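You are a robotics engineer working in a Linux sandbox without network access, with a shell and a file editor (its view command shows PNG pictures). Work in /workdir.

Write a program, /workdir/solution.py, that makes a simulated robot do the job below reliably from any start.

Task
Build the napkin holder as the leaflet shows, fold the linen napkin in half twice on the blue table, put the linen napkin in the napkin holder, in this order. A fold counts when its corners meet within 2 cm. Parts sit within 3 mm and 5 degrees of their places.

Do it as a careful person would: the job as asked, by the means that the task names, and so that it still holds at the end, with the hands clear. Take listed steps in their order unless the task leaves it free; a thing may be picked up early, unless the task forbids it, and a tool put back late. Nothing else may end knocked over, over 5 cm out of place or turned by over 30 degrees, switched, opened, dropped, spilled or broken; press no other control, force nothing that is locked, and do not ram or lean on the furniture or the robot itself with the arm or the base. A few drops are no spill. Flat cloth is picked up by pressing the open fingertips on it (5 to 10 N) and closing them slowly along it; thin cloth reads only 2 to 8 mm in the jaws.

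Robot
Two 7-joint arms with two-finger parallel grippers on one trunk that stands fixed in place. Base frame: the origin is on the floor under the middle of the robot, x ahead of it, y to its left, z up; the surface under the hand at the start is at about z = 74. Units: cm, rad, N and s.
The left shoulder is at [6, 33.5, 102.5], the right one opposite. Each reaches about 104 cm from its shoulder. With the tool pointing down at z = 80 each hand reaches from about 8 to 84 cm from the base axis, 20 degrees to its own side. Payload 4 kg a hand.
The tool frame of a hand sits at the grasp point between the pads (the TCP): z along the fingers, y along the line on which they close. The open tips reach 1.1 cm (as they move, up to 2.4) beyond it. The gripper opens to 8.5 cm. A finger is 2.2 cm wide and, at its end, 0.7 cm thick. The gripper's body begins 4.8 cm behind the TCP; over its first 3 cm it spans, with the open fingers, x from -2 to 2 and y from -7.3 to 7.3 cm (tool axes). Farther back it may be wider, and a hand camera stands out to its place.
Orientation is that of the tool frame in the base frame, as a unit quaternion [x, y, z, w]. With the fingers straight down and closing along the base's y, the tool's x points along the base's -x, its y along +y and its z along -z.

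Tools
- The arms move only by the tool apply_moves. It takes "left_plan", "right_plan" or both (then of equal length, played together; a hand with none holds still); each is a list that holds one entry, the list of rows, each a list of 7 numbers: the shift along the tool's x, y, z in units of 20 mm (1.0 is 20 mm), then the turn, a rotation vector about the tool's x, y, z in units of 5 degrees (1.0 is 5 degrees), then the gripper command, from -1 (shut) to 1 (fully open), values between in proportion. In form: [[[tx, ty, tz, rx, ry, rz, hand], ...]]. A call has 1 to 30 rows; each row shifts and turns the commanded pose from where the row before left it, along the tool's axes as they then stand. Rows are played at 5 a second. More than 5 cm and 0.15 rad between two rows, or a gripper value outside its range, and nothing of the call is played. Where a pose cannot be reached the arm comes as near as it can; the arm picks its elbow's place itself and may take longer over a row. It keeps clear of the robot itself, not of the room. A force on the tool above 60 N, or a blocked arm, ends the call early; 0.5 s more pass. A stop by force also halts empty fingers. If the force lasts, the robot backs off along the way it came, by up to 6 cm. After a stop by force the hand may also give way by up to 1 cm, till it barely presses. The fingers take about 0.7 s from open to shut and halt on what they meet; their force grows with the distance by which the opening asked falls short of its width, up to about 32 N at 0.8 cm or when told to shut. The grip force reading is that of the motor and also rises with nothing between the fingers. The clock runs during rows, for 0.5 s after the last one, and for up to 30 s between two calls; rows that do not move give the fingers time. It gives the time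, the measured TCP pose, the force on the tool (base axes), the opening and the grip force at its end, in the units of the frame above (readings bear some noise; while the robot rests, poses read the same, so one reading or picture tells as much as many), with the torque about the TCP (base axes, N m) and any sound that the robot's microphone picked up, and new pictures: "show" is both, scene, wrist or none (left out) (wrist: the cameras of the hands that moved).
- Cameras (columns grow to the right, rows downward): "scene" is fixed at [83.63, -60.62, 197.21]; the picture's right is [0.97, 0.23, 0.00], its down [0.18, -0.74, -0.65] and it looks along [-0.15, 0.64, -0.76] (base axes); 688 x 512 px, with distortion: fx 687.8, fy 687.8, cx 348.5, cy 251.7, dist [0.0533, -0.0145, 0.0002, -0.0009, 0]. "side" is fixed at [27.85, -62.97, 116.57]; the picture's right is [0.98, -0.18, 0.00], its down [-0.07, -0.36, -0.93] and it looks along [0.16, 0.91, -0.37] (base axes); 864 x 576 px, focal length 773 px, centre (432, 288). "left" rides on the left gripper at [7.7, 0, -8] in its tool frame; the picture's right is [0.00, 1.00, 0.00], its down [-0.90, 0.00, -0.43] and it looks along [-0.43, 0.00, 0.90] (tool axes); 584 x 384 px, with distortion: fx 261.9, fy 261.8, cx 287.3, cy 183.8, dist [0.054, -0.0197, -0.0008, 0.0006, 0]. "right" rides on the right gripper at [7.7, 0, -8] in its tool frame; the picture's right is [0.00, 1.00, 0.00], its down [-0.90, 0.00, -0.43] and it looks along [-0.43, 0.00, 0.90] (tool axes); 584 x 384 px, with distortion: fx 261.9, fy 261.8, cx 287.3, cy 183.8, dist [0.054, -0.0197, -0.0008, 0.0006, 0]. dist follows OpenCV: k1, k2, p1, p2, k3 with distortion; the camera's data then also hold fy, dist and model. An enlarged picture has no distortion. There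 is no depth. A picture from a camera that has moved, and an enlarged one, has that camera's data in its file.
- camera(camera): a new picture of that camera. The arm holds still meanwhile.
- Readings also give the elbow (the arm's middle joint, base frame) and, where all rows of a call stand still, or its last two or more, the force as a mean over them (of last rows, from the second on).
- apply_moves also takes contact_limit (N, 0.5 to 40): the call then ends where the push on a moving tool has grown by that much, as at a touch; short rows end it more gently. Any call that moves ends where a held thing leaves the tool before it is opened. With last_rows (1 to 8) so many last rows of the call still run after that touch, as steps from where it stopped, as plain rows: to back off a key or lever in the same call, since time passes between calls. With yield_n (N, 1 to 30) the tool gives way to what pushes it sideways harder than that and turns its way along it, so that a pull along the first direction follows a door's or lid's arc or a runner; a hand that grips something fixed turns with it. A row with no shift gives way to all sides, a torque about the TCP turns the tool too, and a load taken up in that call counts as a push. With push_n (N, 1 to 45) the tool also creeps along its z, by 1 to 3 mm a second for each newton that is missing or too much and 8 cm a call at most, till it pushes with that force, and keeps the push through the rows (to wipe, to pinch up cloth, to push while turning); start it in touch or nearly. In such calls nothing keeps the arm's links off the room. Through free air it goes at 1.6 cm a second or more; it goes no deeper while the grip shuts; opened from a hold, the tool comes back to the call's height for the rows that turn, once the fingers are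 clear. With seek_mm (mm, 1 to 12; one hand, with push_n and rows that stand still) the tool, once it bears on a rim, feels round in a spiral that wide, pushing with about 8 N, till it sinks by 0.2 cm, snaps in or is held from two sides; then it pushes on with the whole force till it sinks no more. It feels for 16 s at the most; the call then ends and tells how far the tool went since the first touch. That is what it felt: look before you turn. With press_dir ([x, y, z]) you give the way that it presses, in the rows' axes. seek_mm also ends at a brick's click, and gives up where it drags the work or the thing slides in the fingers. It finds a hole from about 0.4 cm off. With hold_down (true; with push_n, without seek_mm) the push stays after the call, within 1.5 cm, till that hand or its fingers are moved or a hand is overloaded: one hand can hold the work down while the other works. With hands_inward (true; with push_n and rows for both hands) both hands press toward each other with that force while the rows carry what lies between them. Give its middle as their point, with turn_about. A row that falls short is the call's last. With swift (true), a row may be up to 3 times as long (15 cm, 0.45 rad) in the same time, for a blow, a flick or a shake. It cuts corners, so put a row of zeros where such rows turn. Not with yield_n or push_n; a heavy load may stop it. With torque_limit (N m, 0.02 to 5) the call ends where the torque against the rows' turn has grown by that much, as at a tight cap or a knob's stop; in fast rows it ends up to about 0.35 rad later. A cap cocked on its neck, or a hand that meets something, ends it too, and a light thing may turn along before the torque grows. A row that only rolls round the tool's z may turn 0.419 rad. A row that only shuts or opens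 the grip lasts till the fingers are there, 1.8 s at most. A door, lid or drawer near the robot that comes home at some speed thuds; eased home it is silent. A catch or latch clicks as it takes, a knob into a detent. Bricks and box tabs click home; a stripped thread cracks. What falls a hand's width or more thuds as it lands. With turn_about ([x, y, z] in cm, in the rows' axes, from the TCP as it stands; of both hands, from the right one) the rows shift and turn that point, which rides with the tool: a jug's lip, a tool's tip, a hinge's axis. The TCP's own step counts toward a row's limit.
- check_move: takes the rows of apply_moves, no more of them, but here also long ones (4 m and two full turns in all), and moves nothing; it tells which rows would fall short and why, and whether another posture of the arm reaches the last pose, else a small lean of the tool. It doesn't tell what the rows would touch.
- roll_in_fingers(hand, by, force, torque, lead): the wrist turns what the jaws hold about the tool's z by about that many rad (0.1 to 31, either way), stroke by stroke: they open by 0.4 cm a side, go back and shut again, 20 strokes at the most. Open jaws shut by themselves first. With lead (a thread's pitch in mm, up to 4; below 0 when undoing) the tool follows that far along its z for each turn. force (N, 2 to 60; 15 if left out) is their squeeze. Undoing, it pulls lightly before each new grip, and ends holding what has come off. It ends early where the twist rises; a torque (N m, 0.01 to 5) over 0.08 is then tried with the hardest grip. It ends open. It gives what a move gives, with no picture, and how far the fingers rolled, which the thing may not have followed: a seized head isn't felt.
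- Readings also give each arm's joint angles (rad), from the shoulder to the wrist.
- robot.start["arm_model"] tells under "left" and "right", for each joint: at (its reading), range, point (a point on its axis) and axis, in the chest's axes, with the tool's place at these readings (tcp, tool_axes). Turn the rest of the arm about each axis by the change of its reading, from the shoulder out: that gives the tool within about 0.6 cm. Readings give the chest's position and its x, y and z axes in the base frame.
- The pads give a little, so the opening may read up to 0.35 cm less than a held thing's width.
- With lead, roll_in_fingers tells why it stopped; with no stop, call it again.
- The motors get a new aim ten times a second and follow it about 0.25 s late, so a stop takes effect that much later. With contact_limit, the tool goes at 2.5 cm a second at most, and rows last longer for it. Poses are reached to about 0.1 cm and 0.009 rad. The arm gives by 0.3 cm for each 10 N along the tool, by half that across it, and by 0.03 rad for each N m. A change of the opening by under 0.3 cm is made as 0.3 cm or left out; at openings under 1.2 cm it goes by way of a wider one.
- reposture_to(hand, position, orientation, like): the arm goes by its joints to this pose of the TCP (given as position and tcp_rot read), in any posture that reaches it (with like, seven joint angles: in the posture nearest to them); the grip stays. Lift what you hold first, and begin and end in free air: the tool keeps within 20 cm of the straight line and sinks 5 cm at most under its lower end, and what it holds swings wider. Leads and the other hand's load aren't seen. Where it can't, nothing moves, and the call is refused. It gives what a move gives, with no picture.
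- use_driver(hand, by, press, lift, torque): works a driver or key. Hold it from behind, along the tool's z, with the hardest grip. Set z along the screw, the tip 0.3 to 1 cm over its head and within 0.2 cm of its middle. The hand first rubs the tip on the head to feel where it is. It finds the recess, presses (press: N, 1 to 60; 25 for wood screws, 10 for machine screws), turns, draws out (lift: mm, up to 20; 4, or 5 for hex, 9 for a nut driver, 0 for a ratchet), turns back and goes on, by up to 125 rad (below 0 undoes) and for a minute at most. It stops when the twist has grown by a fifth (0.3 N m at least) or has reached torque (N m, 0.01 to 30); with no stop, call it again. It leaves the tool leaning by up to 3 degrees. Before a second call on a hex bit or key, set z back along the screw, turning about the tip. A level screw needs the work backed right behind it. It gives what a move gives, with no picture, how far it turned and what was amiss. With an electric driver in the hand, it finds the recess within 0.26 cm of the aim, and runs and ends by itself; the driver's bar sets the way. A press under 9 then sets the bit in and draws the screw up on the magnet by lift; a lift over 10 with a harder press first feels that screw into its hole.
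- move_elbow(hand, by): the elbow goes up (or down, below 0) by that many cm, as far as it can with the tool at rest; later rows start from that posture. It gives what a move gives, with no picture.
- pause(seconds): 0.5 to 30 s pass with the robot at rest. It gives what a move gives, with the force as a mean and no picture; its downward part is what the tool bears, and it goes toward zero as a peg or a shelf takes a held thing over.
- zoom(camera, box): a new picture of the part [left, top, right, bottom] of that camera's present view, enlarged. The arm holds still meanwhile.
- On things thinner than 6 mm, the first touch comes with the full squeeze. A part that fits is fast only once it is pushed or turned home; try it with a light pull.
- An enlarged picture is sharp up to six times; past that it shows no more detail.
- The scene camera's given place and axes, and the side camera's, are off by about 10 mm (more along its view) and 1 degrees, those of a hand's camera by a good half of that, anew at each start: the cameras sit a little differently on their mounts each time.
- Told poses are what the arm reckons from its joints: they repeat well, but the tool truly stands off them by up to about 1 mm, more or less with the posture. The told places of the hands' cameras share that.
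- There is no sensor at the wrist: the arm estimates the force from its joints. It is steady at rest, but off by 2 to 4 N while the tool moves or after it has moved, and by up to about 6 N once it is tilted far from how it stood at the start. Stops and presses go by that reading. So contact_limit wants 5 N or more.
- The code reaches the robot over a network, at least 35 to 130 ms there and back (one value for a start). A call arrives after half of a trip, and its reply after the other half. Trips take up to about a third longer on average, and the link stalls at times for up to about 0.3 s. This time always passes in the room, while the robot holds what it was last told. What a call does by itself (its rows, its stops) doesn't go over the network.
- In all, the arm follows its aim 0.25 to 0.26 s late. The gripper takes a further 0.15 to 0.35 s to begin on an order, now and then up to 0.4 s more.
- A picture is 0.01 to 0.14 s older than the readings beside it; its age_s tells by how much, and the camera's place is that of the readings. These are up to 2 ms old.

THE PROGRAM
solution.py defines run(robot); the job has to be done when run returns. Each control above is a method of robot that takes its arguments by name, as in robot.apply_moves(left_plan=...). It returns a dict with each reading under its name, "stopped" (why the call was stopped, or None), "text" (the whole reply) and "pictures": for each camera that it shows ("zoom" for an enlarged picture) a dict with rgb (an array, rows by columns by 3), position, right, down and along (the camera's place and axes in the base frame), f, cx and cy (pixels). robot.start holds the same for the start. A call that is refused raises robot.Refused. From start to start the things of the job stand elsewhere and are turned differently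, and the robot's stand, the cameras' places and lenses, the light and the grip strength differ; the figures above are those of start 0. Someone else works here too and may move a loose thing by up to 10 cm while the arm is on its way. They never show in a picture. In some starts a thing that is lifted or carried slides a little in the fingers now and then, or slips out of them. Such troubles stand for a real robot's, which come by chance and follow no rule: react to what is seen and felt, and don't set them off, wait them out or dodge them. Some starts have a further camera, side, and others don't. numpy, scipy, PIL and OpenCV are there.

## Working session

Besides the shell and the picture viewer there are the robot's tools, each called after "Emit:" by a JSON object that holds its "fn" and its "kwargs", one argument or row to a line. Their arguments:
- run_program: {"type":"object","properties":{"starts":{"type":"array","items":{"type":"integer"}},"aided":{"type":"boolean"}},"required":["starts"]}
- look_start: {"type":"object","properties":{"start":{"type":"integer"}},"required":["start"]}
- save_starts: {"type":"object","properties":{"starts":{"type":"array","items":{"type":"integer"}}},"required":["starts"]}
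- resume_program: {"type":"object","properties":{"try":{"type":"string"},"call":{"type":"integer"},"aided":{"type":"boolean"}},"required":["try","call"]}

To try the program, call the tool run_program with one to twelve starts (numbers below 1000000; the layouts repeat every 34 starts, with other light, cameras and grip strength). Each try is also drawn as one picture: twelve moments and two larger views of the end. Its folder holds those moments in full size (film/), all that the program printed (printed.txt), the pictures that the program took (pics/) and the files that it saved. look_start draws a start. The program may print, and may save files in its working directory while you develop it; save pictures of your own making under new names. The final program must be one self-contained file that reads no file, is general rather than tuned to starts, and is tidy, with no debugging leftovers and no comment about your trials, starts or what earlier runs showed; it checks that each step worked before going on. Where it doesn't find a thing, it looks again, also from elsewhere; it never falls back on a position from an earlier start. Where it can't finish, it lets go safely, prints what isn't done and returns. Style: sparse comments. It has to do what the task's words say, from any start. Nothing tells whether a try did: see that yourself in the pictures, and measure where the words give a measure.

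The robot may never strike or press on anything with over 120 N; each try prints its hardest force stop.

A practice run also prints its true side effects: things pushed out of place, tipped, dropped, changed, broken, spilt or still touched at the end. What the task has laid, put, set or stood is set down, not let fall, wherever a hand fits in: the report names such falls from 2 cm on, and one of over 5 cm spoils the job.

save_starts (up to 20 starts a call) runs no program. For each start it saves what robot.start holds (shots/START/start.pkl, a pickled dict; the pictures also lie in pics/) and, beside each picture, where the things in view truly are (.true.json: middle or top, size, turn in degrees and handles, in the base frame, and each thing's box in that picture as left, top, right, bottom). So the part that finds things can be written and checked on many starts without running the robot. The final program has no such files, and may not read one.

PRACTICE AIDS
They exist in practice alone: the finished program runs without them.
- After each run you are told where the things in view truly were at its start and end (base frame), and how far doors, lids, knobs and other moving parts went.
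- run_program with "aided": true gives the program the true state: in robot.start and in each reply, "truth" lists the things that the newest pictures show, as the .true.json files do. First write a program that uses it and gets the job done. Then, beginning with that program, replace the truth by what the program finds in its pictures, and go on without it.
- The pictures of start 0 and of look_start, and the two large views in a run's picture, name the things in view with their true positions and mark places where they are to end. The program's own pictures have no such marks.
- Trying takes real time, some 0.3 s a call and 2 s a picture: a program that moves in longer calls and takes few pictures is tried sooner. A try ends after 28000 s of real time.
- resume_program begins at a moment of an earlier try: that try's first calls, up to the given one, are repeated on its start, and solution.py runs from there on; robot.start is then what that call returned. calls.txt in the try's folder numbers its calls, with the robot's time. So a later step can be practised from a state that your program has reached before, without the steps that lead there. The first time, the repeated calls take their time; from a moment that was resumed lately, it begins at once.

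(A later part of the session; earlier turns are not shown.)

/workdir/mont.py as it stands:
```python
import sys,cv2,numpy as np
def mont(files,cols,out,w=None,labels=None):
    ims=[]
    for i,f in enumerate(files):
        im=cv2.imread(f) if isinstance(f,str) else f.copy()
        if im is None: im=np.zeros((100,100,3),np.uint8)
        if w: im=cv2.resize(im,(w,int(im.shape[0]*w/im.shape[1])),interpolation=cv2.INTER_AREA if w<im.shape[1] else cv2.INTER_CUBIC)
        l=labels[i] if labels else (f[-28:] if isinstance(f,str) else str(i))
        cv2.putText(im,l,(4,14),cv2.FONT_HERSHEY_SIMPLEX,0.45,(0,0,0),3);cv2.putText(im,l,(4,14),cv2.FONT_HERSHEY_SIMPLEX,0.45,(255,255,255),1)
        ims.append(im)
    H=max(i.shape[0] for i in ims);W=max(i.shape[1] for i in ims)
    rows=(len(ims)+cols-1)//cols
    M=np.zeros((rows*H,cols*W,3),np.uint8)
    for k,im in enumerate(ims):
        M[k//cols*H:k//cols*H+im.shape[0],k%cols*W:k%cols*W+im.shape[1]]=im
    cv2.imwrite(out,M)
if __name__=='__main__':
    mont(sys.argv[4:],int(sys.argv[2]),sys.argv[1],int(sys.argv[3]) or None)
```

Emit:
{"fn": "run_program", "kwargs": {
  "starts": [216,217,218,219,220,221,222,223,224,225,226,227],
  "aided": false
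}}

```text
start 216: the program ran to its end; ended at 1303 s after 626 calls; force stops 0; side effects: none; picture: runs/080_start216/film.png
truly, at the start (base frame, cm): napkin holder middle [47.6, 14.2, 74.9], turned 84.0 degrees; corner post middle [58.4, 68.9, 76.4], turned -76.0 degrees; corner post middle [65.5, 52.6, 76.4], turned -76.0 degrees; corner post middle [66.9, 57.9, 76.4], turned 175.0 degrees; corner post middle [48.9, 36.3, 76.4], turned -55.0 degrees; side slat middle [39.2, 59.3, 75.8], turned -159.0 degrees; side slat middle [55.9, 47.5, 75.8], turned 81.0 degrees; side slat middle [61.6, 54.1, 75.8], turned -87.0 degrees; linen napkin middle [53.0, 80.9, 76.1], its own corners [[54.3, 78.2, 74.4], [59.9, 73.3, 74.9], [58.1, 81.4, 78.6], [42.5, 92.1, 74.3]], 24% lying open; blue table top [63.5, 54.0, 74.0], turned 180.0 degrees; napkin holder top [47.6, 14.2, 75.8], turned 84.0 degrees
truly, at the end (base frame, cm): napkin holder middle [46.9, 10.2, 74.9], turned 89.0 degrees; corner post middle [59.0, -2.1, 77.0], turned -91.0 degrees; corner post middle [34.6, -1.8, 77.0], turned -91.0 degrees; corner post middle [59.2, 22.3, 77.0], turned 179.0 degrees; corner post middle [34.9, 22.6, 77.0], turned -91.0 degrees; side slat middle [47.0, 22.4, 76.7], turned 179.0 degrees; side slat middle [34.7, 10.4, 76.7], turned 89.0 degrees; side slat middle [46.7, -1.9, 76.7], turned 179.0 degrees; linen napkin middle [47.9, 11.0, 76.0], its own corners [[56.6, 19.1, 76.5], [56.5, 18.9, 76.3], [56.9, 19.0, 76.3], [57.0, 18.4, 75.9]], 26% lying open; blue table top [63.5, 54.0, 74.0], turned 180.0 degrees; napkin holder top [46.9, 10.2, 75.8], turned 89.0 degrees
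truly, parts that move: radio volume knob turns from 0 (shut) to 270 (open) degrees: 0 at the start, 0 to 0 on the way, 0 at the end; radio tuning knob turns from 0 (shut) to 270 (open) degrees: 0 at the start, 0 to 0 on the way, 0 at the end
Starting over: a pinch came up empty
Starting over: a pinch came up empty
The holder is built, and the napkin lies in it, folded twice.

start 217: the program ran to its end; ended at 1402 s after 665 calls; force stops 0; side effects: none; picture: runs/080_start217/film.png
truly, at the start (base frame, cm): napkin holder middle [53.9, 18.4, 74.9], turned 4.0 degrees; corner post middle [48.6, 65.4, 76.4], turned -29.0 degrees; corner post middle [41.6, 49.1, 76.4], turned -176.0 degrees; corner post middle [44.8, 37.0, 76.4], turned -172.0 degrees; corner post middle [45.2, 54.5, 76.4], turned 30.0 degrees; side slat middle [51.6, 45.5, 75.8], turned -82.0 degrees; side slat middle [60.7, 45.5, 75.8], turned -105.0 degrees; side slat middle [66.4, 60.6, 75.8], turned 90.0 degrees; linen napkin middle [55.6, 78.3, 76.1], its own corners [[57.9, 75.5, 74.5], [64.0, 72.2, 75.1], [58.6, 79.4, 78.7], [41.8, 85.1, 74.3]], 25% lying open; blue table top [68.5, 49.0, 74.0], turned 180.0 degrees; napkin holder top [53.9, 18.4, 75.8], turned 4.0 degrees
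truly, at the end (base frame, cm): napkin holder middle [53.9, 5.2, 74.9], turned 0.0 degrees; corner post middle [41.7, 17.4, 77.0], turned 0.0 degrees; corner post middle [66.1, -7.0, 77.0], turned -180.0 degrees; corner post middle [41.6, -7.0, 77.0], turned -180.0 degrees; corner post middle [66.0, 17.4, 77.0], turned 0.0 degrees; side slat middle [41.7, 5.2, 76.7], turned -90.0 degrees; side slat middle [53.9, 17.4, 76.7], turned 180.0 degrees; side slat middle [66.1, 5.2, 76.7], turned 90.0 degrees; linen napkin middle [54.6, 6.3, 76.1], its own corners [[63.3, 14.4, 75.9], [63.3, 13.6, 76.8], [63.4, 13.7, 76.4], [63.6, 13.8, 76.1]], 25% lying open; blue table top [68.5, 49.0, 74.0], turned 180.0 degrees; napkin holder top [53.9, 5.2, 75.8], turned 0.0 degrees; leaflet middle [88.4, 44.1, 87.3], turned -99.0 degrees
truly, parts that move: radio volume knob turns from 0 (shut) to 270 (open) degrees: 0 at the start, 0 to 0 on the way, 0 at the end
Starting over: the napkin was not carried as planned
Starting over: the first fold is not even
The holder is built, and the napkin lies in it, folded twice.

start 218: the program ran to its end; ended at 878 s after 419 calls; force stops 0; side effects: none; picture: runs/080_start218/film.png
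truly, at the start (base frame, cm): napkin holder middle [50.4, 13.1, 74.9], turned 101.0 degrees; corner post middle [64.2, 54.6, 76.4], turned 90.0 degrees; corner post middle [55.7, 62.3, 76.4], turned -32.0 degrees; corner post middle [46.7, 65.7, 76.4], turned 75.0 degrees; corner post middle [38.9, 40.1, 76.4], turned 161.0 degrees; side slat middle [48.1, 52.4, 75.8], turned -91.0 degrees; side slat middle [52.4, 42.9, 75.8], turned -98.0 degrees; side slat middle [58.5, 48.5, 75.8], turned -95.0 degrees; linen napkin middle [53.8, 77.5, 75.9], its own corners [[55.7, 75.2, 74.1], [63.3, 72.1, 74.3], [58.8, 78.8, 78.6], [39.4, 83.2, 74.2]], 24% lying open; blue table top [63.5, 54.0, 74.0], turned 180.0 degrees; napkin holder top [50.4, 13.1, 75.8], turned 101.0 degrees
truly, at the end (base frame, cm): napkin holder middle [50.8, 11.2, 74.9], turned 93.0 degrees; corner post middle [62.3, 24.1, 77.0], turned 93.0 degrees; corner post middle [39.4, -1.6, 77.0], turned 3.0 degrees; corner post middle [63.7, -0.2, 77.0], turned 93.0 degrees; corner post middle [38.0, 22.7, 77.0], turned -177.0 degrees; side slat middle [38.7, 10.6, 76.7], turned -87.0 degrees; side slat middle [51.6, -0.9, 76.7], turned -177.0 degrees; side slat middle [50.2, 23.4, 76.7], turned -177.0 degrees; linen napkin middle [51.6, 12.4, 76.0], its own corners [[59.5, 21.5, 76.1], [59.5, 21.5, 75.9], [59.3, 21.4, 76.5], [59.5, 21.3, 76.2]], 26% lying open; blue table top [63.5, 54.0, 74.0], turned 180.0 degrees; napkin holder top [50.8, 11.2, 75.8], turned 93.0 degrees
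truly, parts that move: radio volume knob turns from 0 (shut) to 270 (open) degrees: 0 at the start, 0 to 0 on the way, 0 at the end
The holder is built, and the napkin lies in it, folded twice.

start 219: the program ran to its end; ended at 1234 s after 568 calls; force stops 0; side effects: none; picture: runs/080_start219/film.png
truly, at the start (base frame, cm): napkin holder middle [53.1, 14.8, 74.9], turned 140.0 degrees; corner post middle [39.2, 50.8, 76.4], turned -148.0 degrees; corner post middle [42.5, 45.4, 76.4], turned 177.0 degrees; corner post middle [41.2, 55.5, 76.4], turned -106.0 degrees; corner post middle [54.4, 60.3, 76.4], turned 107.0 degrees; side slat middle [54.8, 46.3, 75.8], turned 57.0 degrees; side slat middle [46.2, 65.1, 75.8], turned 177.0 degrees; side slat middle [65.7, 48.8, 75.8], turned 77.0 degrees; linen napkin middle [54.7, 76.0, 76.0], its own corners [[56.5, 72.1, 74.1], [63.2, 69.0, 74.9], [61.3, 79.0, 76.3], [41.0, 79.4, 74.1]], 22% lying open; blue table top [68.5, 49.0, 74.0], turned -180.0 degrees; napkin holder top [53.1, 14.8, 75.8], turned 140.0 degrees
truly, at the end (base frame, cm): napkin holder middle [49.1, 7.0, 74.9], turned 173.0 degrees; corner post middle [38.6, 20.7, 77.0], turned -97.0 degrees; corner post middle [35.5, -3.6, 77.0], turned 173.0 degrees; corner post middle [62.8, 17.6, 77.0], turned -97.0 degrees; corner post middle [59.7, -6.6, 77.0], turned 173.0 degrees; side slat middle [37.0, 8.6, 76.7], turned 83.0 degrees; side slat middle [47.6, -5.1, 76.7], turned 173.0 degrees; side slat middle [61.2, 5.5, 76.7], turned 83.0 degrees; linen napkin middle [50.3, 8.1, 76.0], its own corners [[59.5, 14.9, 76.3], [60.0, 14.8, 75.9], [60.1, 14.6, 75.9], [59.7, 14.9, 76.1]], 26% lying open; blue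 table top [68.5, 49.0, 74.0], turned -180.0 degrees; napkin holder top [49.1, 7.0, 75.8], turned 173.0 degrees
Starting over: a pinch came up empty
Starting over: the napkin was not carried as planned
Starting over: the first fold is not even
Starting over: the napkin was not carried as planned
The holder is built, and the napkin lies in it, folded twice.

start 220: the program ran to its end; ended at 620 s after 321 calls; force stops 0; side effects: none; picture: runs/080_start220/film.png
truly, at the start (base frame, cm): napkin holder middle [49.5, 8.9, 74.9], turned 158.0 degrees; corner post middle [54.8, 35.9, 76.4], turned -135.0 degrees; corner post middle [39.3, 55.0, 76.4], turned -9.0 degrees; corner post middle [59.2, 30.1, 76.4], turned 111.0 degrees; corner post middle [56.0, 42.9, 76.4], turned -124.0 degrees; side slat middle [51.5, 54.1, 75.8], turned -133.0 degrees; side slat middle [36.5, 39.3, 75.8], turned -111.0 degrees; side slat middle [61.5, 47.0, 75.8], turned -89.0 degrees; linen napkin middle [50.5, 72.8, 75.8], its own corners [[52.6, 70.7, 75.1], [58.5, 66.8, 74.6], [49.1, 65.2, 74.1], [37.3, 81.3, 74.2]], 27% lying open; blue table top [63.5, 49.0, 74.0], turned 180.0 degrees; napkin holder top [49.5, 8.9, 75.8], turned 158.0 degrees; leaflet middle [80.0, 52.1, 87.3], turned -91.0 degrees
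truly, at the end (base frame, cm): napkin holder middle [48.0, 4.7, 74.9], turned 175.0 degrees; corner post middle [34.8, -6.5, 77.0], turned -95.0 degrees; corner post middle [61.1, 15.8, 77.0], turned -5.0 degrees; corner post middle [59.1, -8.5, 77.0], turned 85.0 degrees; corner post middle [36.8, 17.8, 77.0], turned -95.0 degrees; side slat middle [60.1, 3.7, 76.7], turned -95.0 degrees; side slat middle [35.8, 5.7, 76.7], turned -95.0 degrees; side slat middle [47.0, -7.5, 76.7], turned -5.0 degrees; linen napkin middle [49.3, 5.7, 76.0], its own corners [[58.4, 13.1, 75.9], [58.4, 12.9, 76.0], [58.4, 12.6, 76.7], [58.5, 12.5, 76.8]], 26% lying open; blue table top [63.5, 49.0, 74.0], turned 180.0 degrees; napkin holder top [48.0, 4.7, 75.8], turned 175.0 degrees; leaflet middle [80.0, 52.1, 87.3], turned -91.0 degrees
The holder is built, and the napkin lies in it, folded twice.

start 221: the program ran to its end; ended at 647 s after 337 calls; force stops 0; side effects: none; picture: runs/080_start221/film.png
truly, at the start (base frame, cm): napkin holder middle [50.9, 13.4, 74.9], turned 78.0 degrees; corner post middle [42.0, 69.5, 76.4], turned -157.0 degrees; corner post middle [51.4, 36.4, 76.4], turned -43.0 degrees; corner post middle [37.6, 57.3, 76.4], turned -128.0 degrees; corner post middle [59.2, 42.9, 76.4], turned -42.0 degrees; side slat middle [46.9, 50.3, 75.8], turned 94.0 degrees; side slat middle [53.6, 53.1, 75.8], turned -98.0 degrees; side slat middle [63.9, 46.2, 75.8], turned 95.0 degrees; linen napkin middle [53.7, 85.9, 76.2], its own corners [[53.0, 82.6, 74.1], [58.9, 76.7, 74.8], [58.6, 76.3, 77.0], [44.0, 98.7, 74.2]], 22% lying open; blue table top [63.5, 54.0, 74.0], turned 180.0 degrees; napkin holder top [50.9,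 13.4, 75.8], turned 78.0 degrees; leaflet middle [82.8, 51.5, 87.3], turned -96.0 degrees
truly, at the end (base frame, cm): napkin holder middle [50.4, 11.0, 74.9], turned 87.0 degrees; corner post middle [38.8, 23.8, 77.0], turned 177.0 degrees; corner post middle [37.6, -0.6, 77.0], turned -93.0 degrees; corner post middle [63.1, 22.7, 77.0], turned -92.0 degrees; corner post middle [62.0, -1.7, 77.0], turned -3.0 degrees; side slat middle [49.8, -1.1, 76.7], turned 177.0 degrees; side slat middle [38.2, 11.6, 76.7], turned -93.0 degrees; side slat middle [50.9, 23.2, 76.7], turned 177.0 degrees; linen napkin middle [51.7, 12.3, 76.0], its own corners [[60.3, 20.8, 75.9], [60.5, 20.1, 76.0], [60.2, 20.4, 76.5], [60.3, 20.1, 76.5]], 25% lying open; blue table top [63.5, 54.0, 74.0], turned 180.0 degrees; napkin holder top [50.4, 11.0, 75.8], turned 87.0 degrees; leaflet middle [82.8, 51.5, 87.3], turned -96.0 degrees
truly, parts that move: radio volume knob turns from 0 (shut) to 270 (open) degrees: 0 at the start, 0 to 0 on the way, 0 at the end
The holder is built, and the napkin lies in it, folded twice.

start 222: the program ran to its end; ended at 645 s after 328 calls; force stops 0; side effects: none; picture: runs/080_start222/film.png
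truly, at the start (base frame, cm): napkin holder middle [53.0, 15.3, 74.9], turned -92.0 degrees; corner post middle [42.3, 44.7, 76.4], turned 61.0 degrees; corner post middle [37.9, 44.9, 76.4], turned -21.0 degrees; corner post middle [47.3, 66.9, 76.4], turned -150.0 degrees; corner post middle [45.6, 62.5, 76.4], turned 42.0 degrees; side slat middle [48.6, 47.9, 75.8], turned 92.0 degrees; side slat middle [57.8, 42.0, 75.8], turned 86.0 degrees; side slat middle [65.5, 47.6, 75.8], turned 87.0 degrees; linen napkin middle [53.3, 77.5, 76.1], its own corners [[55.1, 74.6, 74.6], [62.3, 72.7, 74.2], [61.0, 77.3, 77.8], [39.6, 84.4, 74.3]], 22% lying open; blue table top [68.5, 49.0, 74.0], turned 180.0 degrees; napkin holder top [53.0, 15.3, 75.8], turned -92.0 degrees
truly, at the end (base frame, cm): napkin holder middle [52.9, 5.3, 74.9], turned -90.0 degrees; corner post middle [40.7, 17.5, 77.0], turned 90.0 degrees; corner post middle [40.7, -6.9, 77.0], turned 0.0 degrees; corner post middle [65.2, -6.8, 77.0], turned -180.0 degrees; corner post middle [65.1, 17.6, 77.0], turned 0.0 degrees; side slat middle [52.9, -6.8, 76.7], turned -180.0 degrees; side slat middle [52.9, 17.5, 76.7], turned 0.0 degrees; side slat middle [65.1, 5.4, 76.7], turned 90.0 degrees; linen napkin middle [53.6, 6.8, 76.0], its own corners [[62.1, 14.9, 76.6], [62.7, 14.7, 75.9], [62.6, 14.6, 76.0], [62.3, 14.7, 76.1]], 26% lying open; blue table top [68.5, 49.0, 74.0], turned 180.0 degrees; napkin holder top [52.9, 5.3, 75.8], turned -90.0 degrees
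The holder is built, and the napkin lies in it, folded twice.

start 223: the program ran to its end; ended at 1020 s after 510 calls; force stops 0; side effects: none; picture: runs/080_start223/film.png
truly, at the start (base frame, cm): napkin holder middle [48.1, 11.2, 74.9], turned 50.0 degrees; corner post middle [44.4, 42.9, 76.4], turned -178.0 degrees; corner post middle [45.0, 38.8, 76.4], turned -88.0 degrees; corner post middle [62.6, 34.1, 76.4], turned -52.0 degrees; corner post middle [42.7, 61.8, 76.4], turned 17.0 degrees; side slat middle [49.7, 49.3, 75.8], turned -95.0 degrees; side slat middle [56.0, 46.7, 75.8], turned -92.0 degrees; side slat middle [65.3, 56.1, 75.8], turned 81.0 degrees; linen napkin middle [48.8, 78.3, 76.2], its own corners [[50.7, 74.8, 74.1], [56.7, 71.4, 74.2], [57.5, 78.8, 77.4], [34.8, 83.5, 74.1]], 21% lying open; blue table top [63.5, 49.0, 74.0], turned 180.0 degrees; napkin holder top [48.1, 11.2, 75.8], turned 50.0 degrees
truly, at the end (base frame, cm): napkin holder middle [44.3, 3.5, 74.9], turned 83.0 degrees; corner post middle [33.8, 17.2, 77.0], turned -97.0 degrees; corner post middle [30.7, -7.0, 77.0], turned -97.0 degrees; corner post middle [58.0, 14.1, 77.0], turned -7.0 degrees; corner post middle [54.9, -10.1, 77.0], turned 83.0 degrees; side slat middle [42.8, -8.5, 76.7], turned -7.0 degrees; side slat middle [45.8, 15.6, 76.7], turned -7.0 degrees; side slat middle [32.2, 5.1, 76.7], turned 83.0 degrees; linen napkin middle [45.6, 4.9, 76.1], its own corners [[55.1, 11.8, 76.2], [55.2, 11.6, 76.2], [55.6, 11.2, 76.0], [55.0, 11.6, 75.9]], 25% lying open; blue table top [63.5, 49.0, 74.0], turned 180.0 degrees; napkin holder top [44.3, 3.5, 75.8], turned 83.0 degrees; leaflet middle [82.4, 39.3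, 87.3], turned -87.0 degrees
truly, parts that move: radio volume knob turns from 0 (shut) to 270 (open) degrees: 0 at the start, 0 to 0 on the way, 0 at the end
Starting over: the first fold is not even
Starting over: the napkin's lowest corner was not caught
The holder is built, and the napkin lies in it, folded twice.

start 224: the program ran to its end; ended at 676 s after 335 calls; force stops 0; side effects: none; picture: runs/080_start224/film.png
truly, at the start (base frame, cm): napkin holder middle [55.3, 9.0, 74.9], turned -81.0 degrees; corner post middle [39.3, 31.2, 76.4], turned 121.0 degrees; corner post middle [41.5, 37.0, 76.4], turned 162.0 degrees; corner post middle [44.7, 42.6, 76.4], turned -137.0 degrees; corner post middle [38.1, 51.0, 76.4], turned -76.0 degrees; side slat middle [69.9, 40.3, 75.8], turned -92.0 degrees; side slat middle [55.8, 43.8, 75.8], turned 66.0 degrees; side slat middle [63.2, 38.9, 75.8], turned -92.0 degrees; linen napkin middle [56.0, 71.8, 75.9], its own corners [[58.5, 69.6, 74.3], [65.7, 66.3, 74.6], [62.8, 72.4, 78.8], [41.2, 76.6, 74.4]], 24% lying open; blue table top [68.5, 44.0, 74.0], turned 180.0 degrees; napkin holder top [55.3, 9.0, 75.8], turned -81.0 degrees
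truly, at the end (base frame, cm): napkin holder middle [55.3, 1.8, 74.9], turned -89.0 degrees; corner post middle [43.0, 13.8, 77.0], turned 91.0 degrees; corner post middle [67.3, 14.2, 77.0], turned -179.0 degrees; corner post middle [67.7, -10.2, 77.0], turned -179.0 degrees; corner post middle [43.3, -10.6, 77.0], turned -89.0 degrees; side slat middle [55.2, 14.0, 76.7], turned -179.0 degrees; side slat middle [55.5, -10.4, 76.7], turned 1.0 degrees; side slat middle [67.5, 2.0, 76.7], turned -89.0 degrees; linen napkin middle [57.1, 3.5, 76.2], its own corners [[66.1, 10.3, 75.9], [65.0, 10.4, 75.9], [65.3, 10.8, 76.8], [65.8, 10.5, 76.1]], 25% lying open; blue table top [68.5, 44.0, 74.0], turned 180.0 degrees; napkin holder top [55.3, 1.8, 75.8], turned -89.0 degrees
truly, parts that move: radio volume knob turns from 0 (shut) to 270 (open) degrees: 0 at the start, 0 to 0 on the way, 0 at the end
The holder is built, and the napkin lies in it, folded twice.

start 225: the program ran to its end; ended at 589 s after 311 calls; force stops 0; side effects: none; picture: runs/080_start225/film.png
truly, at the start (base frame, cm): napkin holder middle [55.7, 10.7, 74.9], turned 99.0 degrees; corner post middle [45.2, 43.9, 76.4], turned -48.0 degrees; corner post middle [50.3, 58.2, 76.4], turned -148.0 degrees; corner post middle [72.9, 32.6, 76.4], turned 36.0 degrees; corner post middle [39.3, 37.5, 76.4], turned -75.0 degrees; side slat middle [51.5, 43.0, 75.8], turned -89.0 degrees; side slat middle [59.3, 40.3, 75.8], turned 83.0 degrees; side slat middle [65.0, 39.8, 75.8], turned -92.0 degrees; linen napkin middle [56.5, 75.2, 76.0], its own corners [[59.0, 71.6, 74.1], [65.3, 69.0, 74.9], [61.9, 75.1, 78.5], [43.1, 82.1, 74.1]], 25% lying open;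 blue table top [68.5, 44.0, 74.0], turned 180.0 degrees; napkin holder top [55.7, 10.7, 75.8], turned 99.0 degrees
truly, at the end (base frame, cm): napkin holder middle [56.0, 1.8, 74.9], turned 91.0 degrees; corner post middle [43.9, -10.5, 77.0], turned -89.0 degrees; corner post middle [68.4, -10.2, 77.0], turned -179.0 degrees; corner post middle [43.7, 13.9, 77.0], turned 1.0 degrees; corner post middle [68.0, 14.2, 77.0], turned -89.0 degrees; side slat middle [43.8, 1.7, 76.7], turned -89.0 degrees; side slat middle [55.9, 14.0, 76.7], turned 1.0 degrees; side slat middle [56.2, -10.3, 76.7], turned -179.0 degrees; linen napkin middle [57.2, 2.6, 76.1], its own corners [[64.9, 9.9, 76.4], [65.2, 9.8, 76.0], [65.8, 11.7, 75.9], [65.1, 9.6, 76.7]], 27% lying open; blue table top [68.5, 44.0, 74.0], turned 180.0 degrees; napkin holder top [56.0, 1.8, 75.8], turned 91.0 degrees; leaflet middle [87.5, 38.7, 87.3], turned -93.0 degrees
truly, parts that move: radio volume knob turns from 0 (shut) to 270 (open) degrees: 0 at the start, 0 to 0 on the way, 0 at the end
The holder is built, and the napkin lies in it, folded twice.

start 226: the program ran to its end; ended at 1667 s after 768 calls; force stops 0; side effects: none; picture: runs/080_start226/film.png
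truly, at the start (base frame, cm): napkin holder middle [55.4, 14.1, 74.9], turned -84.0 degrees; corner post middle [38.0, 48.4, 76.4], turned 103.0 degrees; corner post middle [43.6, 40.4, 76.4], turned 150.0 degrees; corner post middle [51.5, 33.5, 76.4], turned 152.0 degrees; corner post middle [43.3, 60.0, 76.4], turned 92.0 degrees; side slat middle [52.2, 52.3, 75.8], turned -91.0 degrees; side slat middle [60.0, 46.7, 75.8], turned -90.0 degrees; side slat middle [68.6, 41.7, 75.8], turned 82.0 degrees; linen napkin middle [50.9, 81.2, 76.1], its own corners [[50.7, 79.9, 74.0], [55.1, 71.6, 74.7], [58.2, 77.1, 77.5], [39.9, 92.8, 74.1]], 23% lying open; blue table top [68.5, 49.0, 74.0], turned 180.0 degrees; napkin holder top [55.4, 14.1, 75.8], turned -84.0 degrees; leaflet middle [88.2, 45.5, 87.3], turned -96.0 degrees
truly, at the end (base frame, cm): napkin holder middle [55.4, 5.2, 74.9], turned -89.0 degrees; corner post middle [43.0, 17.2, 77.0], turned 91.0 degrees; corner post middle [67.9, -6.7, 77.0], turned -179.0 degrees; corner post middle [67.4, 17.7, 77.0], turned -179.0 degrees; corner post middle [43.5, -7.2, 77.0], turned 91.0 degrees; side slat middle [55.2, 17.4, 76.7], turned -179.0 degrees; side slat middle [67.6, 5.5, 76.7], turned -89.0 degrees; side slat middle [55.7, -7.0, 76.7], turned 1.0 degrees; linen napkin middle [56.4, 5.8, 76.1], its own corners [[64.9, 13.6, 76.4], [65.1, 13.2, 76.2], [64.7, 13.9, 76.2], [65.4, 13.4, 76.3]], 25% lying open; blue table top [68.5, 49.0, 74.0], turned 180.0 degrees; napkin holder top [55.4, 5.2, 75.8], turned -89.0 degrees; leaflet middle [88.2, 45.5, 87.3], turned -96.0 degrees
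truly, parts that move: radio volume knob turns from 0 (shut) to 270 (open) degrees: 0 at the start, 0 to 0 on the way, 0 at the end
Starting over: the napkin was not carried as planned
Starting over: the first fold is not even
Starting over: the napkin was not carried as planned
Starting over: the napkin's end could not be taken
Starting over: a pinch came up empty
Starting over: a pinch came up empty
The holder is built, and the napkin lies in it, folded twice.

start 227: the program ran to its end; ended at 1718 s after 791 calls; force stops 0; side effects: none; picture: runs/080_start227/film.png
truly, at the start (base frame, cm): napkin holder middle [53.8, 10.8, 74.9], turned -34.0 degrees; corner post middle [38.1, 36.0, 76.4], turned -7.0 degrees; corner post middle [61.2, 34.9, 76.4], turned 123.0 degrees; corner post middle [49.4, 40.4, 76.4], turned -125.0 degrees; corner post middle [51.2, 60.5, 76.4], turned -147.0 degrees; side slat middle [41.6, 46.9, 75.8], turned 89.0 degrees; side slat middle [65.8, 53.0, 75.8], turned -104.0 degrees; side slat middle [54.8, 46.3, 75.8], turned -84.0 degrees; linen napkin middle [57.5, 76.1, 75.9], its own corners [[58.5, 72.6, 74.2], [64.7, 69.2, 74.6], [63.8, 76.8, 78.3], [43.5, 84.8, 74.1]], 25% lying open; blue table top [68.5, 49.0, 74.0], turned -180.0 degrees; napkin holder top [53.8, 10.8, 75.8], turned -34.0 degrees
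truly, at the end (base frame, cm): napkin holder middle [51.3, 4.6, 74.9], turned -6.0 degrees; corner post middle [40.6, 18.1, 77.0], turned -6.0 degrees; corner post middle [64.8, 15.3, 77.0], turned 174.0 degrees; corner post middle [62.1, -8.9, 77.0], turned -96.0 degrees; corner post middle [37.8, -6.2, 77.0], turned -96.0 degrees; side slat middle [39.2, 5.9, 76.7], turned 84.0 degrees; side slat middle [63.4, 3.2, 76.7], turned -96.0 degrees; side slat middle [52.7, 16.7, 76.7], turned -6.0 degrees; linen napkin middle [52.2, 5.4, 76.1], its own corners [[61.3, 13.1, 75.9], [61.2, 11.4, 76.6], [61.6, 12.2, 76.2], [61.7, 12.1, 76.2]], 26% lying open; blue table top [68.5, 49.0, 74.0], turned -180.0 degrees; napkin holder top [51.3, 4.6, 75.8], turned -6.0 degrees; leaflet middle [86.7, 39.5, 87.3], turned -96.0 degrees
truly, parts that move: radio volume knob turns from 0 (shut) to 270 (open) degrees: 0 at the start, 0 to 0 on the way, 0 at the end
Starting over: a pinch came up empty
Starting over: a pinch came up empty
Starting over: the napkin was not carried as planned
Starting over: a pinch came up empty
Starting over: the first fold is not even
Starting over: a pinch came up empty
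The holder is built, and the napkin lies in it, folded twice.
```

```bash
cd /workdir && cmp solution.py solution_080.py && echo same && ls && ls runs | tail -15 && ls runs/080_start225 && cat lastv.py && wc -l solution.py
```

```text
same
__pycache__
allv.py
crop.py
crops.py
drops.py
e1.py
e2.py
e3.py
e4.py
e5.py
e6.py
e7.py
e8.py
ears.pkl
ears2.pkl
ed.py
exp.py
exp_047.py
exp_curl.py
exp_cycle.py
exp_drop.py
exp_ear.py
exp_ear2.py
exp_f2.py
exp_full.py
exp_pat.py
exp_pat2.py
exp_reach.py
exp_scoop.py
exp_tuft.py
explib.py
f1.pkl
f1b.pkl
f1im.pkl
final.py
fl.py
fold_047.py
fold_old.py
folds.pkl
keep.py
last.py
lastv.py
lastw.py
lib.py
log.txt
mk.sh
mock.py
mont.py
pics
posts.pkl
recal.py
res.py
rl.py
rooms.pkl
runs
sc.py
scoops.pkl
seen.py
seqs.py
shots
solution.py
solution_077.py
solution_080.py
spairs.py
src
src_bak_059
src_bak_060
src_bak_061
src_bak_062
src_bak_065
src_bak_071
src_bak_074
src_bak_077
start0
states.pkl
sumry.py
t1.py
t10.py
t11.py
t12.py
t13.py
t14.py
t15.py
t16.py
t17.py
t18.py
t19.py
t2.py
t20.py
t21.py
t22.py
t23.py
t24.py
t25.py
t26.py
t27.py
t28.py
t29.py
t3.py
t30.py
t31.py
t32.py
t33.py
t34.py
t35.py
t36.py
t37.py
t38.py
t39.py
t4.py
t40.py
t41.py
t42.py
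t43.py
t44.py
t45.py
t46.py
t47.py
t48.py
t49.py
t5.py
t50.py
t51.py
t52.py
t53.py
t54.py
t6.py
t7.py
t8.py
t9.py
tl.py
undef.py
v
077_start215
078_start205
079_start205
080_start216
080_start217
080_start218
080_start219
080_start220
080_start221
080_start222
080_start223
080_start224
080_start225
080_start226
080_start227
calls.txt
film
film.png
pics
printed.txt
solution.py
import sys,glob,cv2,numpy as np
from mont import mont
def crop(f):
    im=cv2.imread(f); hsv=cv2.cvtColor(im,cv2.COLOR_BGR2HSV)
    m=((hsv[...,0]>17)&(hsv[...,0]<32)&(hsv[...,1]>150)).astype(np.uint8)
    m=cv2.morphologyEx(m,cv2.MORPH_OPEN,np.ones((5,5)))
    n,l,s,c=cv2.connectedComponentsWithStats(m)
    if n<2: return im[:240,:240]
    k=1+np.argmax(s[1:,4]); x,y=c[k]; r=int(max(s[k,2],s[k,3])*0.62)
    im=cv2.copyMakeBorder(im,300,300,300,300,cv2.BORDER_CONSTANT); x=int(x)+300;y=int(y)+300
    return im[y-r:y+r,x-r:x+r]
run,out,n=sys.argv[1],sys.argv[2],int(sys.argv[3]); ims=[];labs=[]
for s in sys.argv[4:]:
    fs=sorted(glob.glob(f'runs/{run}_start{s}/pics/*.png'))[-n:]
    for f in fs: ims.append(crop(f)); labs.append(s+' '+f.split('/')[-1][:-4])
mont(ims,4,out,320,labs)
1873 solution.py
```

```bash
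cd /workdir && cat runs/080_start225/printed.txt | tail -40; tail -80 runs/080_start225/calls.txt | cut -c1-200
```

```text
The holder is built, and the napkin lies in it, folded twice.
232 395.1 s apply_moves
233 396.8 s apply_moves
234 402.4 s apply_moves
235 409.3 s apply_moves
236 415.0 s apply_moves
237 418.2 s apply_moves
238 420.2 s apply_moves
239 424.5 s apply_moves
240 424.6 s camera
241 428.9 s apply_moves
242 430.3 s apply_moves
243 431.8 s apply_moves
244 434.8 s apply_moves
245 435.6 s apply_moves
246 439.6 s apply_moves
247 439.7 s camera
248 445.9 s apply_moves
249 448.9 s apply_moves
250 451.0 s apply_moves
251 452.0 s apply_moves
252 453.3 s apply_moves
253 455.1 s apply_moves
254 458.2 s apply_moves
255 464.8 s apply_moves
256 466.9 s apply_moves
257 469.2 s apply_moves
258 472.1 s apply_moves
259 473.9 s apply_moves
260 476.6 s apply_moves
261 481.8 s apply_moves
262 481.9 s camera
263 484.4 s apply_moves
264 486.4 s apply_moves
265 486.4 s camera
266 488.0 s apply_moves
267 493.5 s apply_moves
268 494.8 s apply_moves
269 496.4 s apply_moves
270 502.1 s apply_moves
271 502.9 s apply_moves
272 505.4 s apply_moves
273 505.5 s camera
274 509.1 s apply_moves
275 510.4 s apply_moves
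276 512.0 s apply_moves
277 515.5 s apply_moves
278 517.0 s apply_moves
279 520.4 s apply_moves
280 520.4 s camera
281 526.7 s apply_moves
282 529.5 s apply_moves
283 532.5 s apply_moves
284 533.4 s apply_moves
285 534.8 s apply_moves
286 536.5 s apply_moves
287 539.7 s apply_moves
288 543.0 s apply_moves
289 547.0 s apply_moves
290 551.5 s apply_moves
291 553.7 s apply_moves
292 556.1 s apply_moves
293 558.4 s apply_moves
294 562.1 s apply_moves
295 564.7 s apply_moves
296 565.6 s apply_moves
297 567.0 s apply_moves
298 568.5 s apply_moves
299 569.7 s apply_moves
300 570.6 s apply_moves
301 572.0 s apply_moves
302 573.5 s apply_moves
303 574.7 s apply_moves
304 575.4 s apply_moves
305 576.8 s apply_moves
306 578.3 s apply_moves
307 579.5 s apply_moves
308 582.6 s apply_moves
309 587.2 s apply_moves
310 587.2 s camera
311 588.9 s apply_moves
```

```bash
cd /workdir && python3 lastv.py 080 v/a.png 12 225 && ls runs/080_start225/pics | tail -20 && ls runs/080_start225/film
```

```text
264_left.json
264_left.png
266_right.json
266_right.png
267_left.json
267_left.png
282_left.json
282_left.png
290_left.json
290_left.png
306_left.json
306_left.png
309_right.json
309_right.png
318_left.json
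318_left.png
326_left.json
326_left.png
358_right.json
358_right.png
00_0s.png
01_24s.png
02_59s.png
03_84s.png
04_106s.png
05_134s.png
06_188s.png
07_234s.png
08_299s.png
09_374s.png
10_520s.png
11_589s.png
```

View /workdir/v/a.png

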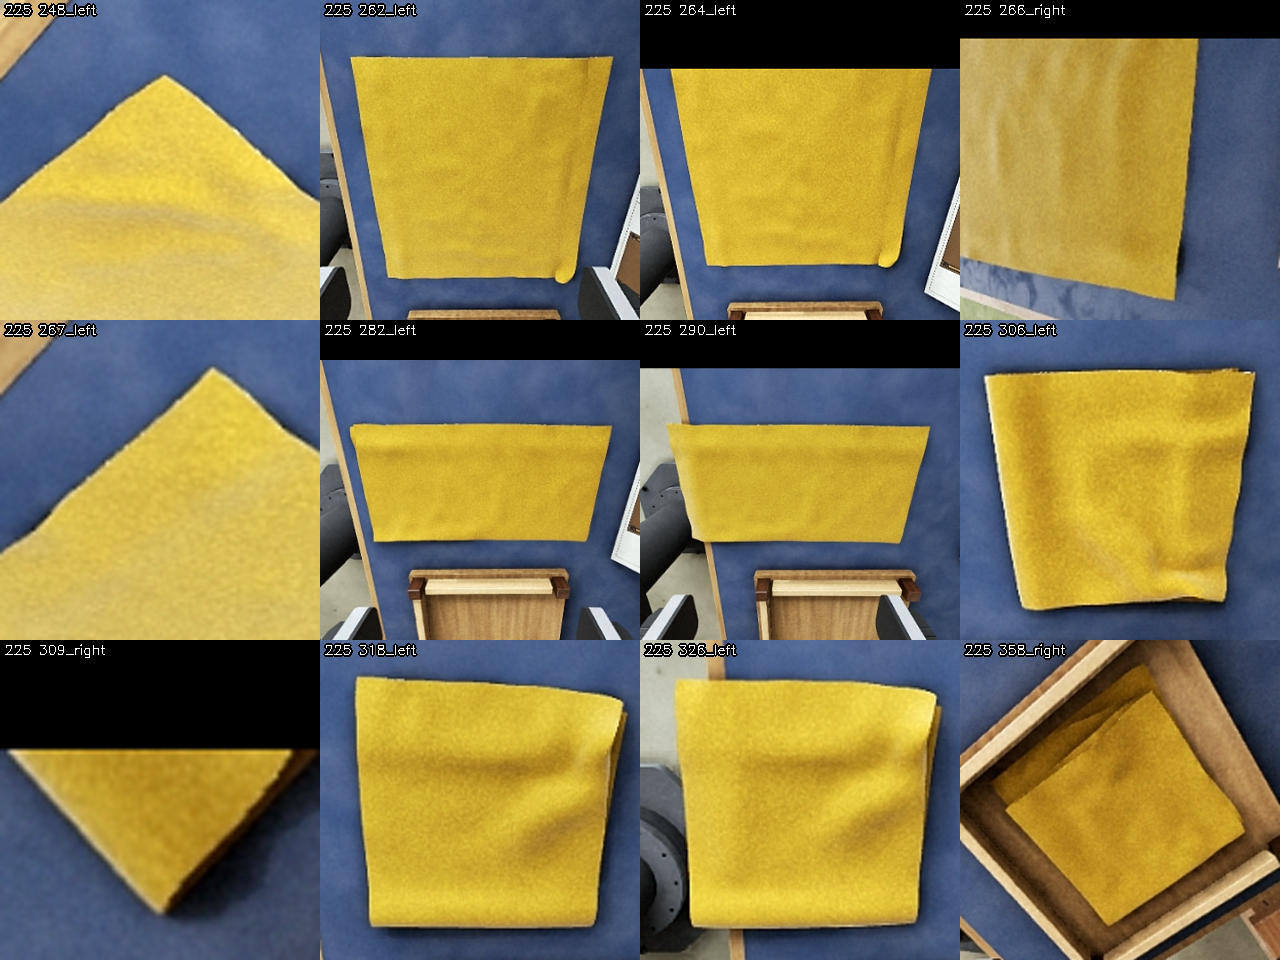

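View /workdir/runs/080_start225/film.png

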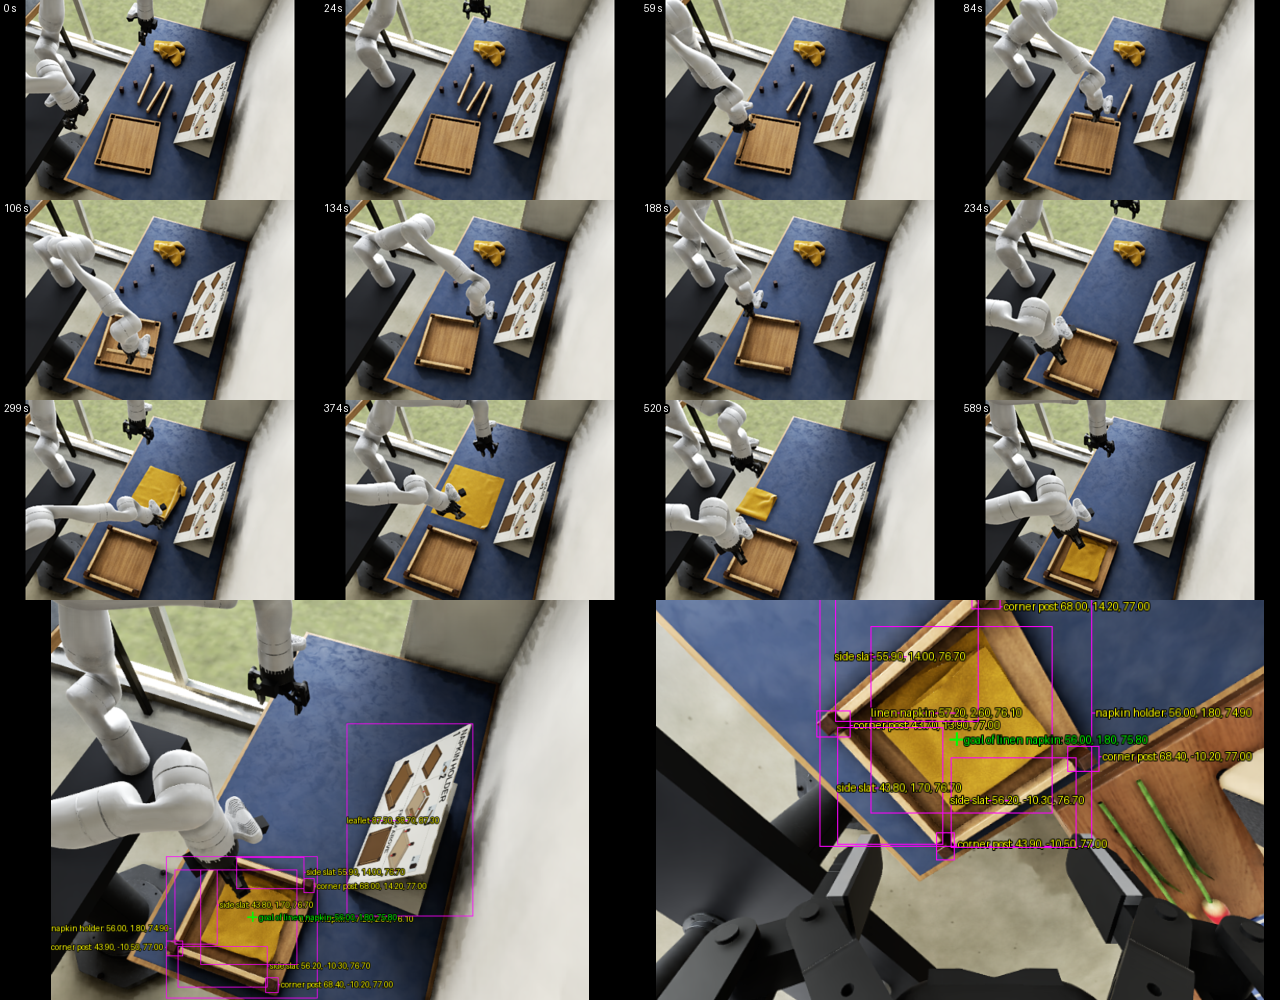

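```bash
cd /workdir && ls src && wc -l src/* && grep -n "^def \|^class \|    def " solution.py | sed -n 1,200p
```

```text
base.py
build.py
cloth.py
dbg.py
fold.py
parts.py
stray.py
vision.py
   219 src/base.py
   490 src/build.py
   151 src/cloth.py
   106 src/dbg.py
   649 src/fold.py
   254 src/parts.py
    42 src/stray.py
   110 src/vision.py
  2021 total
14:class Trouble(Exception):
18:class Mishap(Trouble):
22:def unit(v):
27:def capped(v, length):
31:def dist(a, b):
35:def wrap(a, period=2 * math.pi):
39:def heading(a):
43:def angle_of(v):
47:def perp(v):
51:def spun(v, a):
55:def at(xy, z):
59:def turn(axis, a):
63:def rotvec(R):
67:def down(yaw, tilt=(0.0, 0.0)):
72:def split(R):
78:def tip_reach(width):
83:class Leg:
84:    def __init__(self, p, shift, yaw, change, tilt, bend, level):
88:    def pose(self, t):
95:class Arm:
96:    def __init__(self, rig, name):
103:    def read(self, key):
112:    def rows(self, poses):
120:    def bearing(self, p):
123:    def plane(self, p, R):
127:    def wrist_room(self, p, R):
131:    def stretch(self, p, R):
135:    def bend(self, p, R):
142:    def look(self):
148:    def unwound(self, p, R):
151:    def legs(self, goals, level=False):
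166:    def go(self, p=None, R=None, width=None, step=4.5, spin=0.14, **kw):
171:    def via(self, goals, step=4.5, spin=0.14, level=False, **kw):
174:    def push(self, force, rows=4, **kw):
177:    def grip(self, width, rows=1, **kw):
182:class Rig:
183:    def __init__(self, robot):
188:    def call(self, name, **kw):
196:    def move(self, goals, step=4.5, spin=0.14, level=False, **kw):
206:    def play(self, paths, **kw):
227:class View:
230:    def __init__(self, pic, fix, opening, cast=0.0):
248:    def colour_cast(self):
253:    def mount(self, fix):
257:    def pixels(self, X):
267:    def project(self, P):
270:    def rays(self, uv):
274:    def ground(self, uv, z):
278:    def hide_hand(self, opening):
290:    def covers(self, box, uv, margin=3):
294:    def sample(self, image, uv, outside=0.0):
301:class Grid:
304:    def __init__(self, lo, hi, cell):
308:    def seen(self, view, image, z):
313:    def index(self, xy):
316:    def value(self, image, xy, outside=0.0):
320:    def fill(self, polygon, grow=0.0):
325:    def depth(self, mask):
328:    def grown(self, mask, by):
332:class Box:
333:    def __init__(self, size, centre, axes):
339:    def points(self, local):
342:    def shifted(self, x):
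346:    def moved(self, x):
349:    def resting(self, floor):
354:    def upright(self):
357:    def spine(self):
360:    def corners(self):
363:    def footprint(self):
366:    def gap(self, P):
370:    def outline(self, view, inner=False):
385:def top_marks(sockets):
397:class Edges:
400:    def __init__(self, view, box, marks, image, span, least, hidden_by=()):
422:    def errors(self, box):
426:def fit(model, prior, find, spans):
432:        def errors(x):
440:def outline_edges(views, box, span, hidden_by=()):
444:def base_edges(views, base, span, sockets, hidden_by=()):
450:def holder_edges(views, base, parts, span):
464:def match(grid, image, length, width, margin, angles):
476:def spot_base(views):
486:def face_open_side(views, base):
488:    def contrast(box):
497:def calibrate(groups, base):
502:    def model(x, start):
516:def occupied(grid, views, heights, glints):
523:def settle(views, box, spans=(6, 3, 2), hidden_by=()):
527:def spot_parts(grid, views, allowed, size, axes):
545:class Room:
548:    def __init__(self, views):
559:    def find_leaflet(self, views, blue):
576:    def leaflet_gap(self, P):
581:def largest(mask):
586:def contrast(view, size, wood):
596:def spot_stray(room, views, size, base, known, shoulder):
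605:    def edges(box, span):
631:def hand_points(p, R, width, dense=False):
643:class Builder:
646:    def __init__(self, rig):
652:    def free_sockets(self, size):
655:    def seat(self, socket, base=None):
660:    def seated(self, base=None):
663:    def view_from(self, arm, p, yaw, tilt=(0, 0)):
669:    def circle(self, arm, centre, yaws):
674:    def survey(self):
680:    def get_bearings(self):
702:    def find_parts(self, views):
713:    def find_base(self, views):
722:    def refit_base(self, views, spans=(5, 3, 2)):
726:        def edges(base, span):
733:    def held_box(self, held=None):
738:    def tool_for(held, box):
742:    def cost(self, held, box, width, others, least=-0.35):
754:    def goals(self, held):
763:    def plan(self, parts):
785:    def travel(self, p, R):
792:    def arrive(self, p, R):
798:    def take(self, part, box, held):
829:    def holding(self):
834:    def put_in(self):
855:    def insert(self, socket, goal):
871:    def press_home(self, socket, part, goal):
888:    def set_down(self, box):
899:    def slide_base(self, offset, moves):
915:    def look_at_holder(self, arm):
925:    def make_room(self):
939:    def build(self):
953:    def recover(self, size, missed):
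975:def grip_height(height, lean):
980:class Rescuer:
983:    def __init__(self, builder):
987:    def grasps(self, box, tip_over):
1009:    def plan(self, box, tip_over):
1026:    def rise(self, z):
1029:    def ferry(self, p, R, z):
1035:    def move(self, box, tip_over, held, opening, goal):
1063:    def nudge(self, box):
1068:        def space(shift):
1084:    def rescue(self, box, views):
1107:def tip_of(arm):
1111:def tip_pose(arm, tip, yaw, lean=(0.0, 0.0), way=None):
1123:def within(arm, p, R):
1128:def raised(arm, z):
1132:def apart(one, other):
1139:def pinch_pose(arm, spot, yaw, width, least=0.0):
1148:def jaw_pose(point, R, width, finger=1):
1153:def overhead(arm, centre, height, yaw=-QUARTER, lean=(0.0, 0.0)):
1164:def doubt(near, far, skew):
1169:def yellow(view):
1175:def lemon(view):
1181:class Outline:
1185:    def __init__(self, grid, mask, known):
1196:    def along(self, k, by):
1199:    def inward(self, k):
1202:    def straight(self, k, sense, slack=0.35):
1211:    def corners(self):
1221:    def dog_ear(self, k):
1231:    def near_corners(self):
1234:    def hem(self, through, way, half=2.0):
1242:    def notches(self):
1247:    def frame(self, way):
1254:class Folder:
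1257:    def __init__(self, builder):
1266:    def lay_out(self):
1275:    def clearance(self, pose, width=0.0, leaflet=True):
1279:    def find_lane(self):
1288:    def hold(self, start, angle, height, back=0.0, splay=(0.0, 0.3)):
1294:    def drawn(self, y):
1299:    def across(self, y, path, back=0.0):
1303:    def carry(self, stations, step=3.0):
1309:    def take_up_line(self, slack=0.0):
1315:    def see(self, height=42, spread=8.0, park=True):
1347:    def gather(self, poses, width, drift):
1358:    def pinch(self, poses, width, drift=np.zeros(3)):
1369:    def test_grip(self, arms):
1372:    def let_go(self, arms, width=4.0):
1376:    def move_aside(self):
1389:    def lowest_corner(self, plumb):
1412:    def inset(self):
1416:    def hang(self, outline, plumb):
1437:    def catch_corner(self, plumb):
1460:    def tauten(self, reach=SIDE - 2.5):
1466:    def draw(self, y):
1472:    def corner_pinch(self, arm, corner, along, inward):
1475:    def shake_out(self, outline):
1504:    def near_ends(self, outline):
1514:    def end_pinches(self, outline, ends):
1526:    def smooth(self, outline):
1540:    def curls(self, outline):
1557:    def draw_again(self, outline, ends):
1567:    def middles(self, outline, ends):
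1578:        def halfway(shift):
1589:    def release(self, ahead, steps):
1594:    def hem_pinches(self, right, left):
1600:    def fold_once(self, right, left):
1617:    def slide(self, spot, yaw, shift, twist):
1631:    def take_end(self, outline, length, overhang, depth, thickness):
1655:    def edge_pose(self, arm, y, height, lean, out=0.0, width=8):
1660:    def scoop(self, left_y, right_y, thickness):
```

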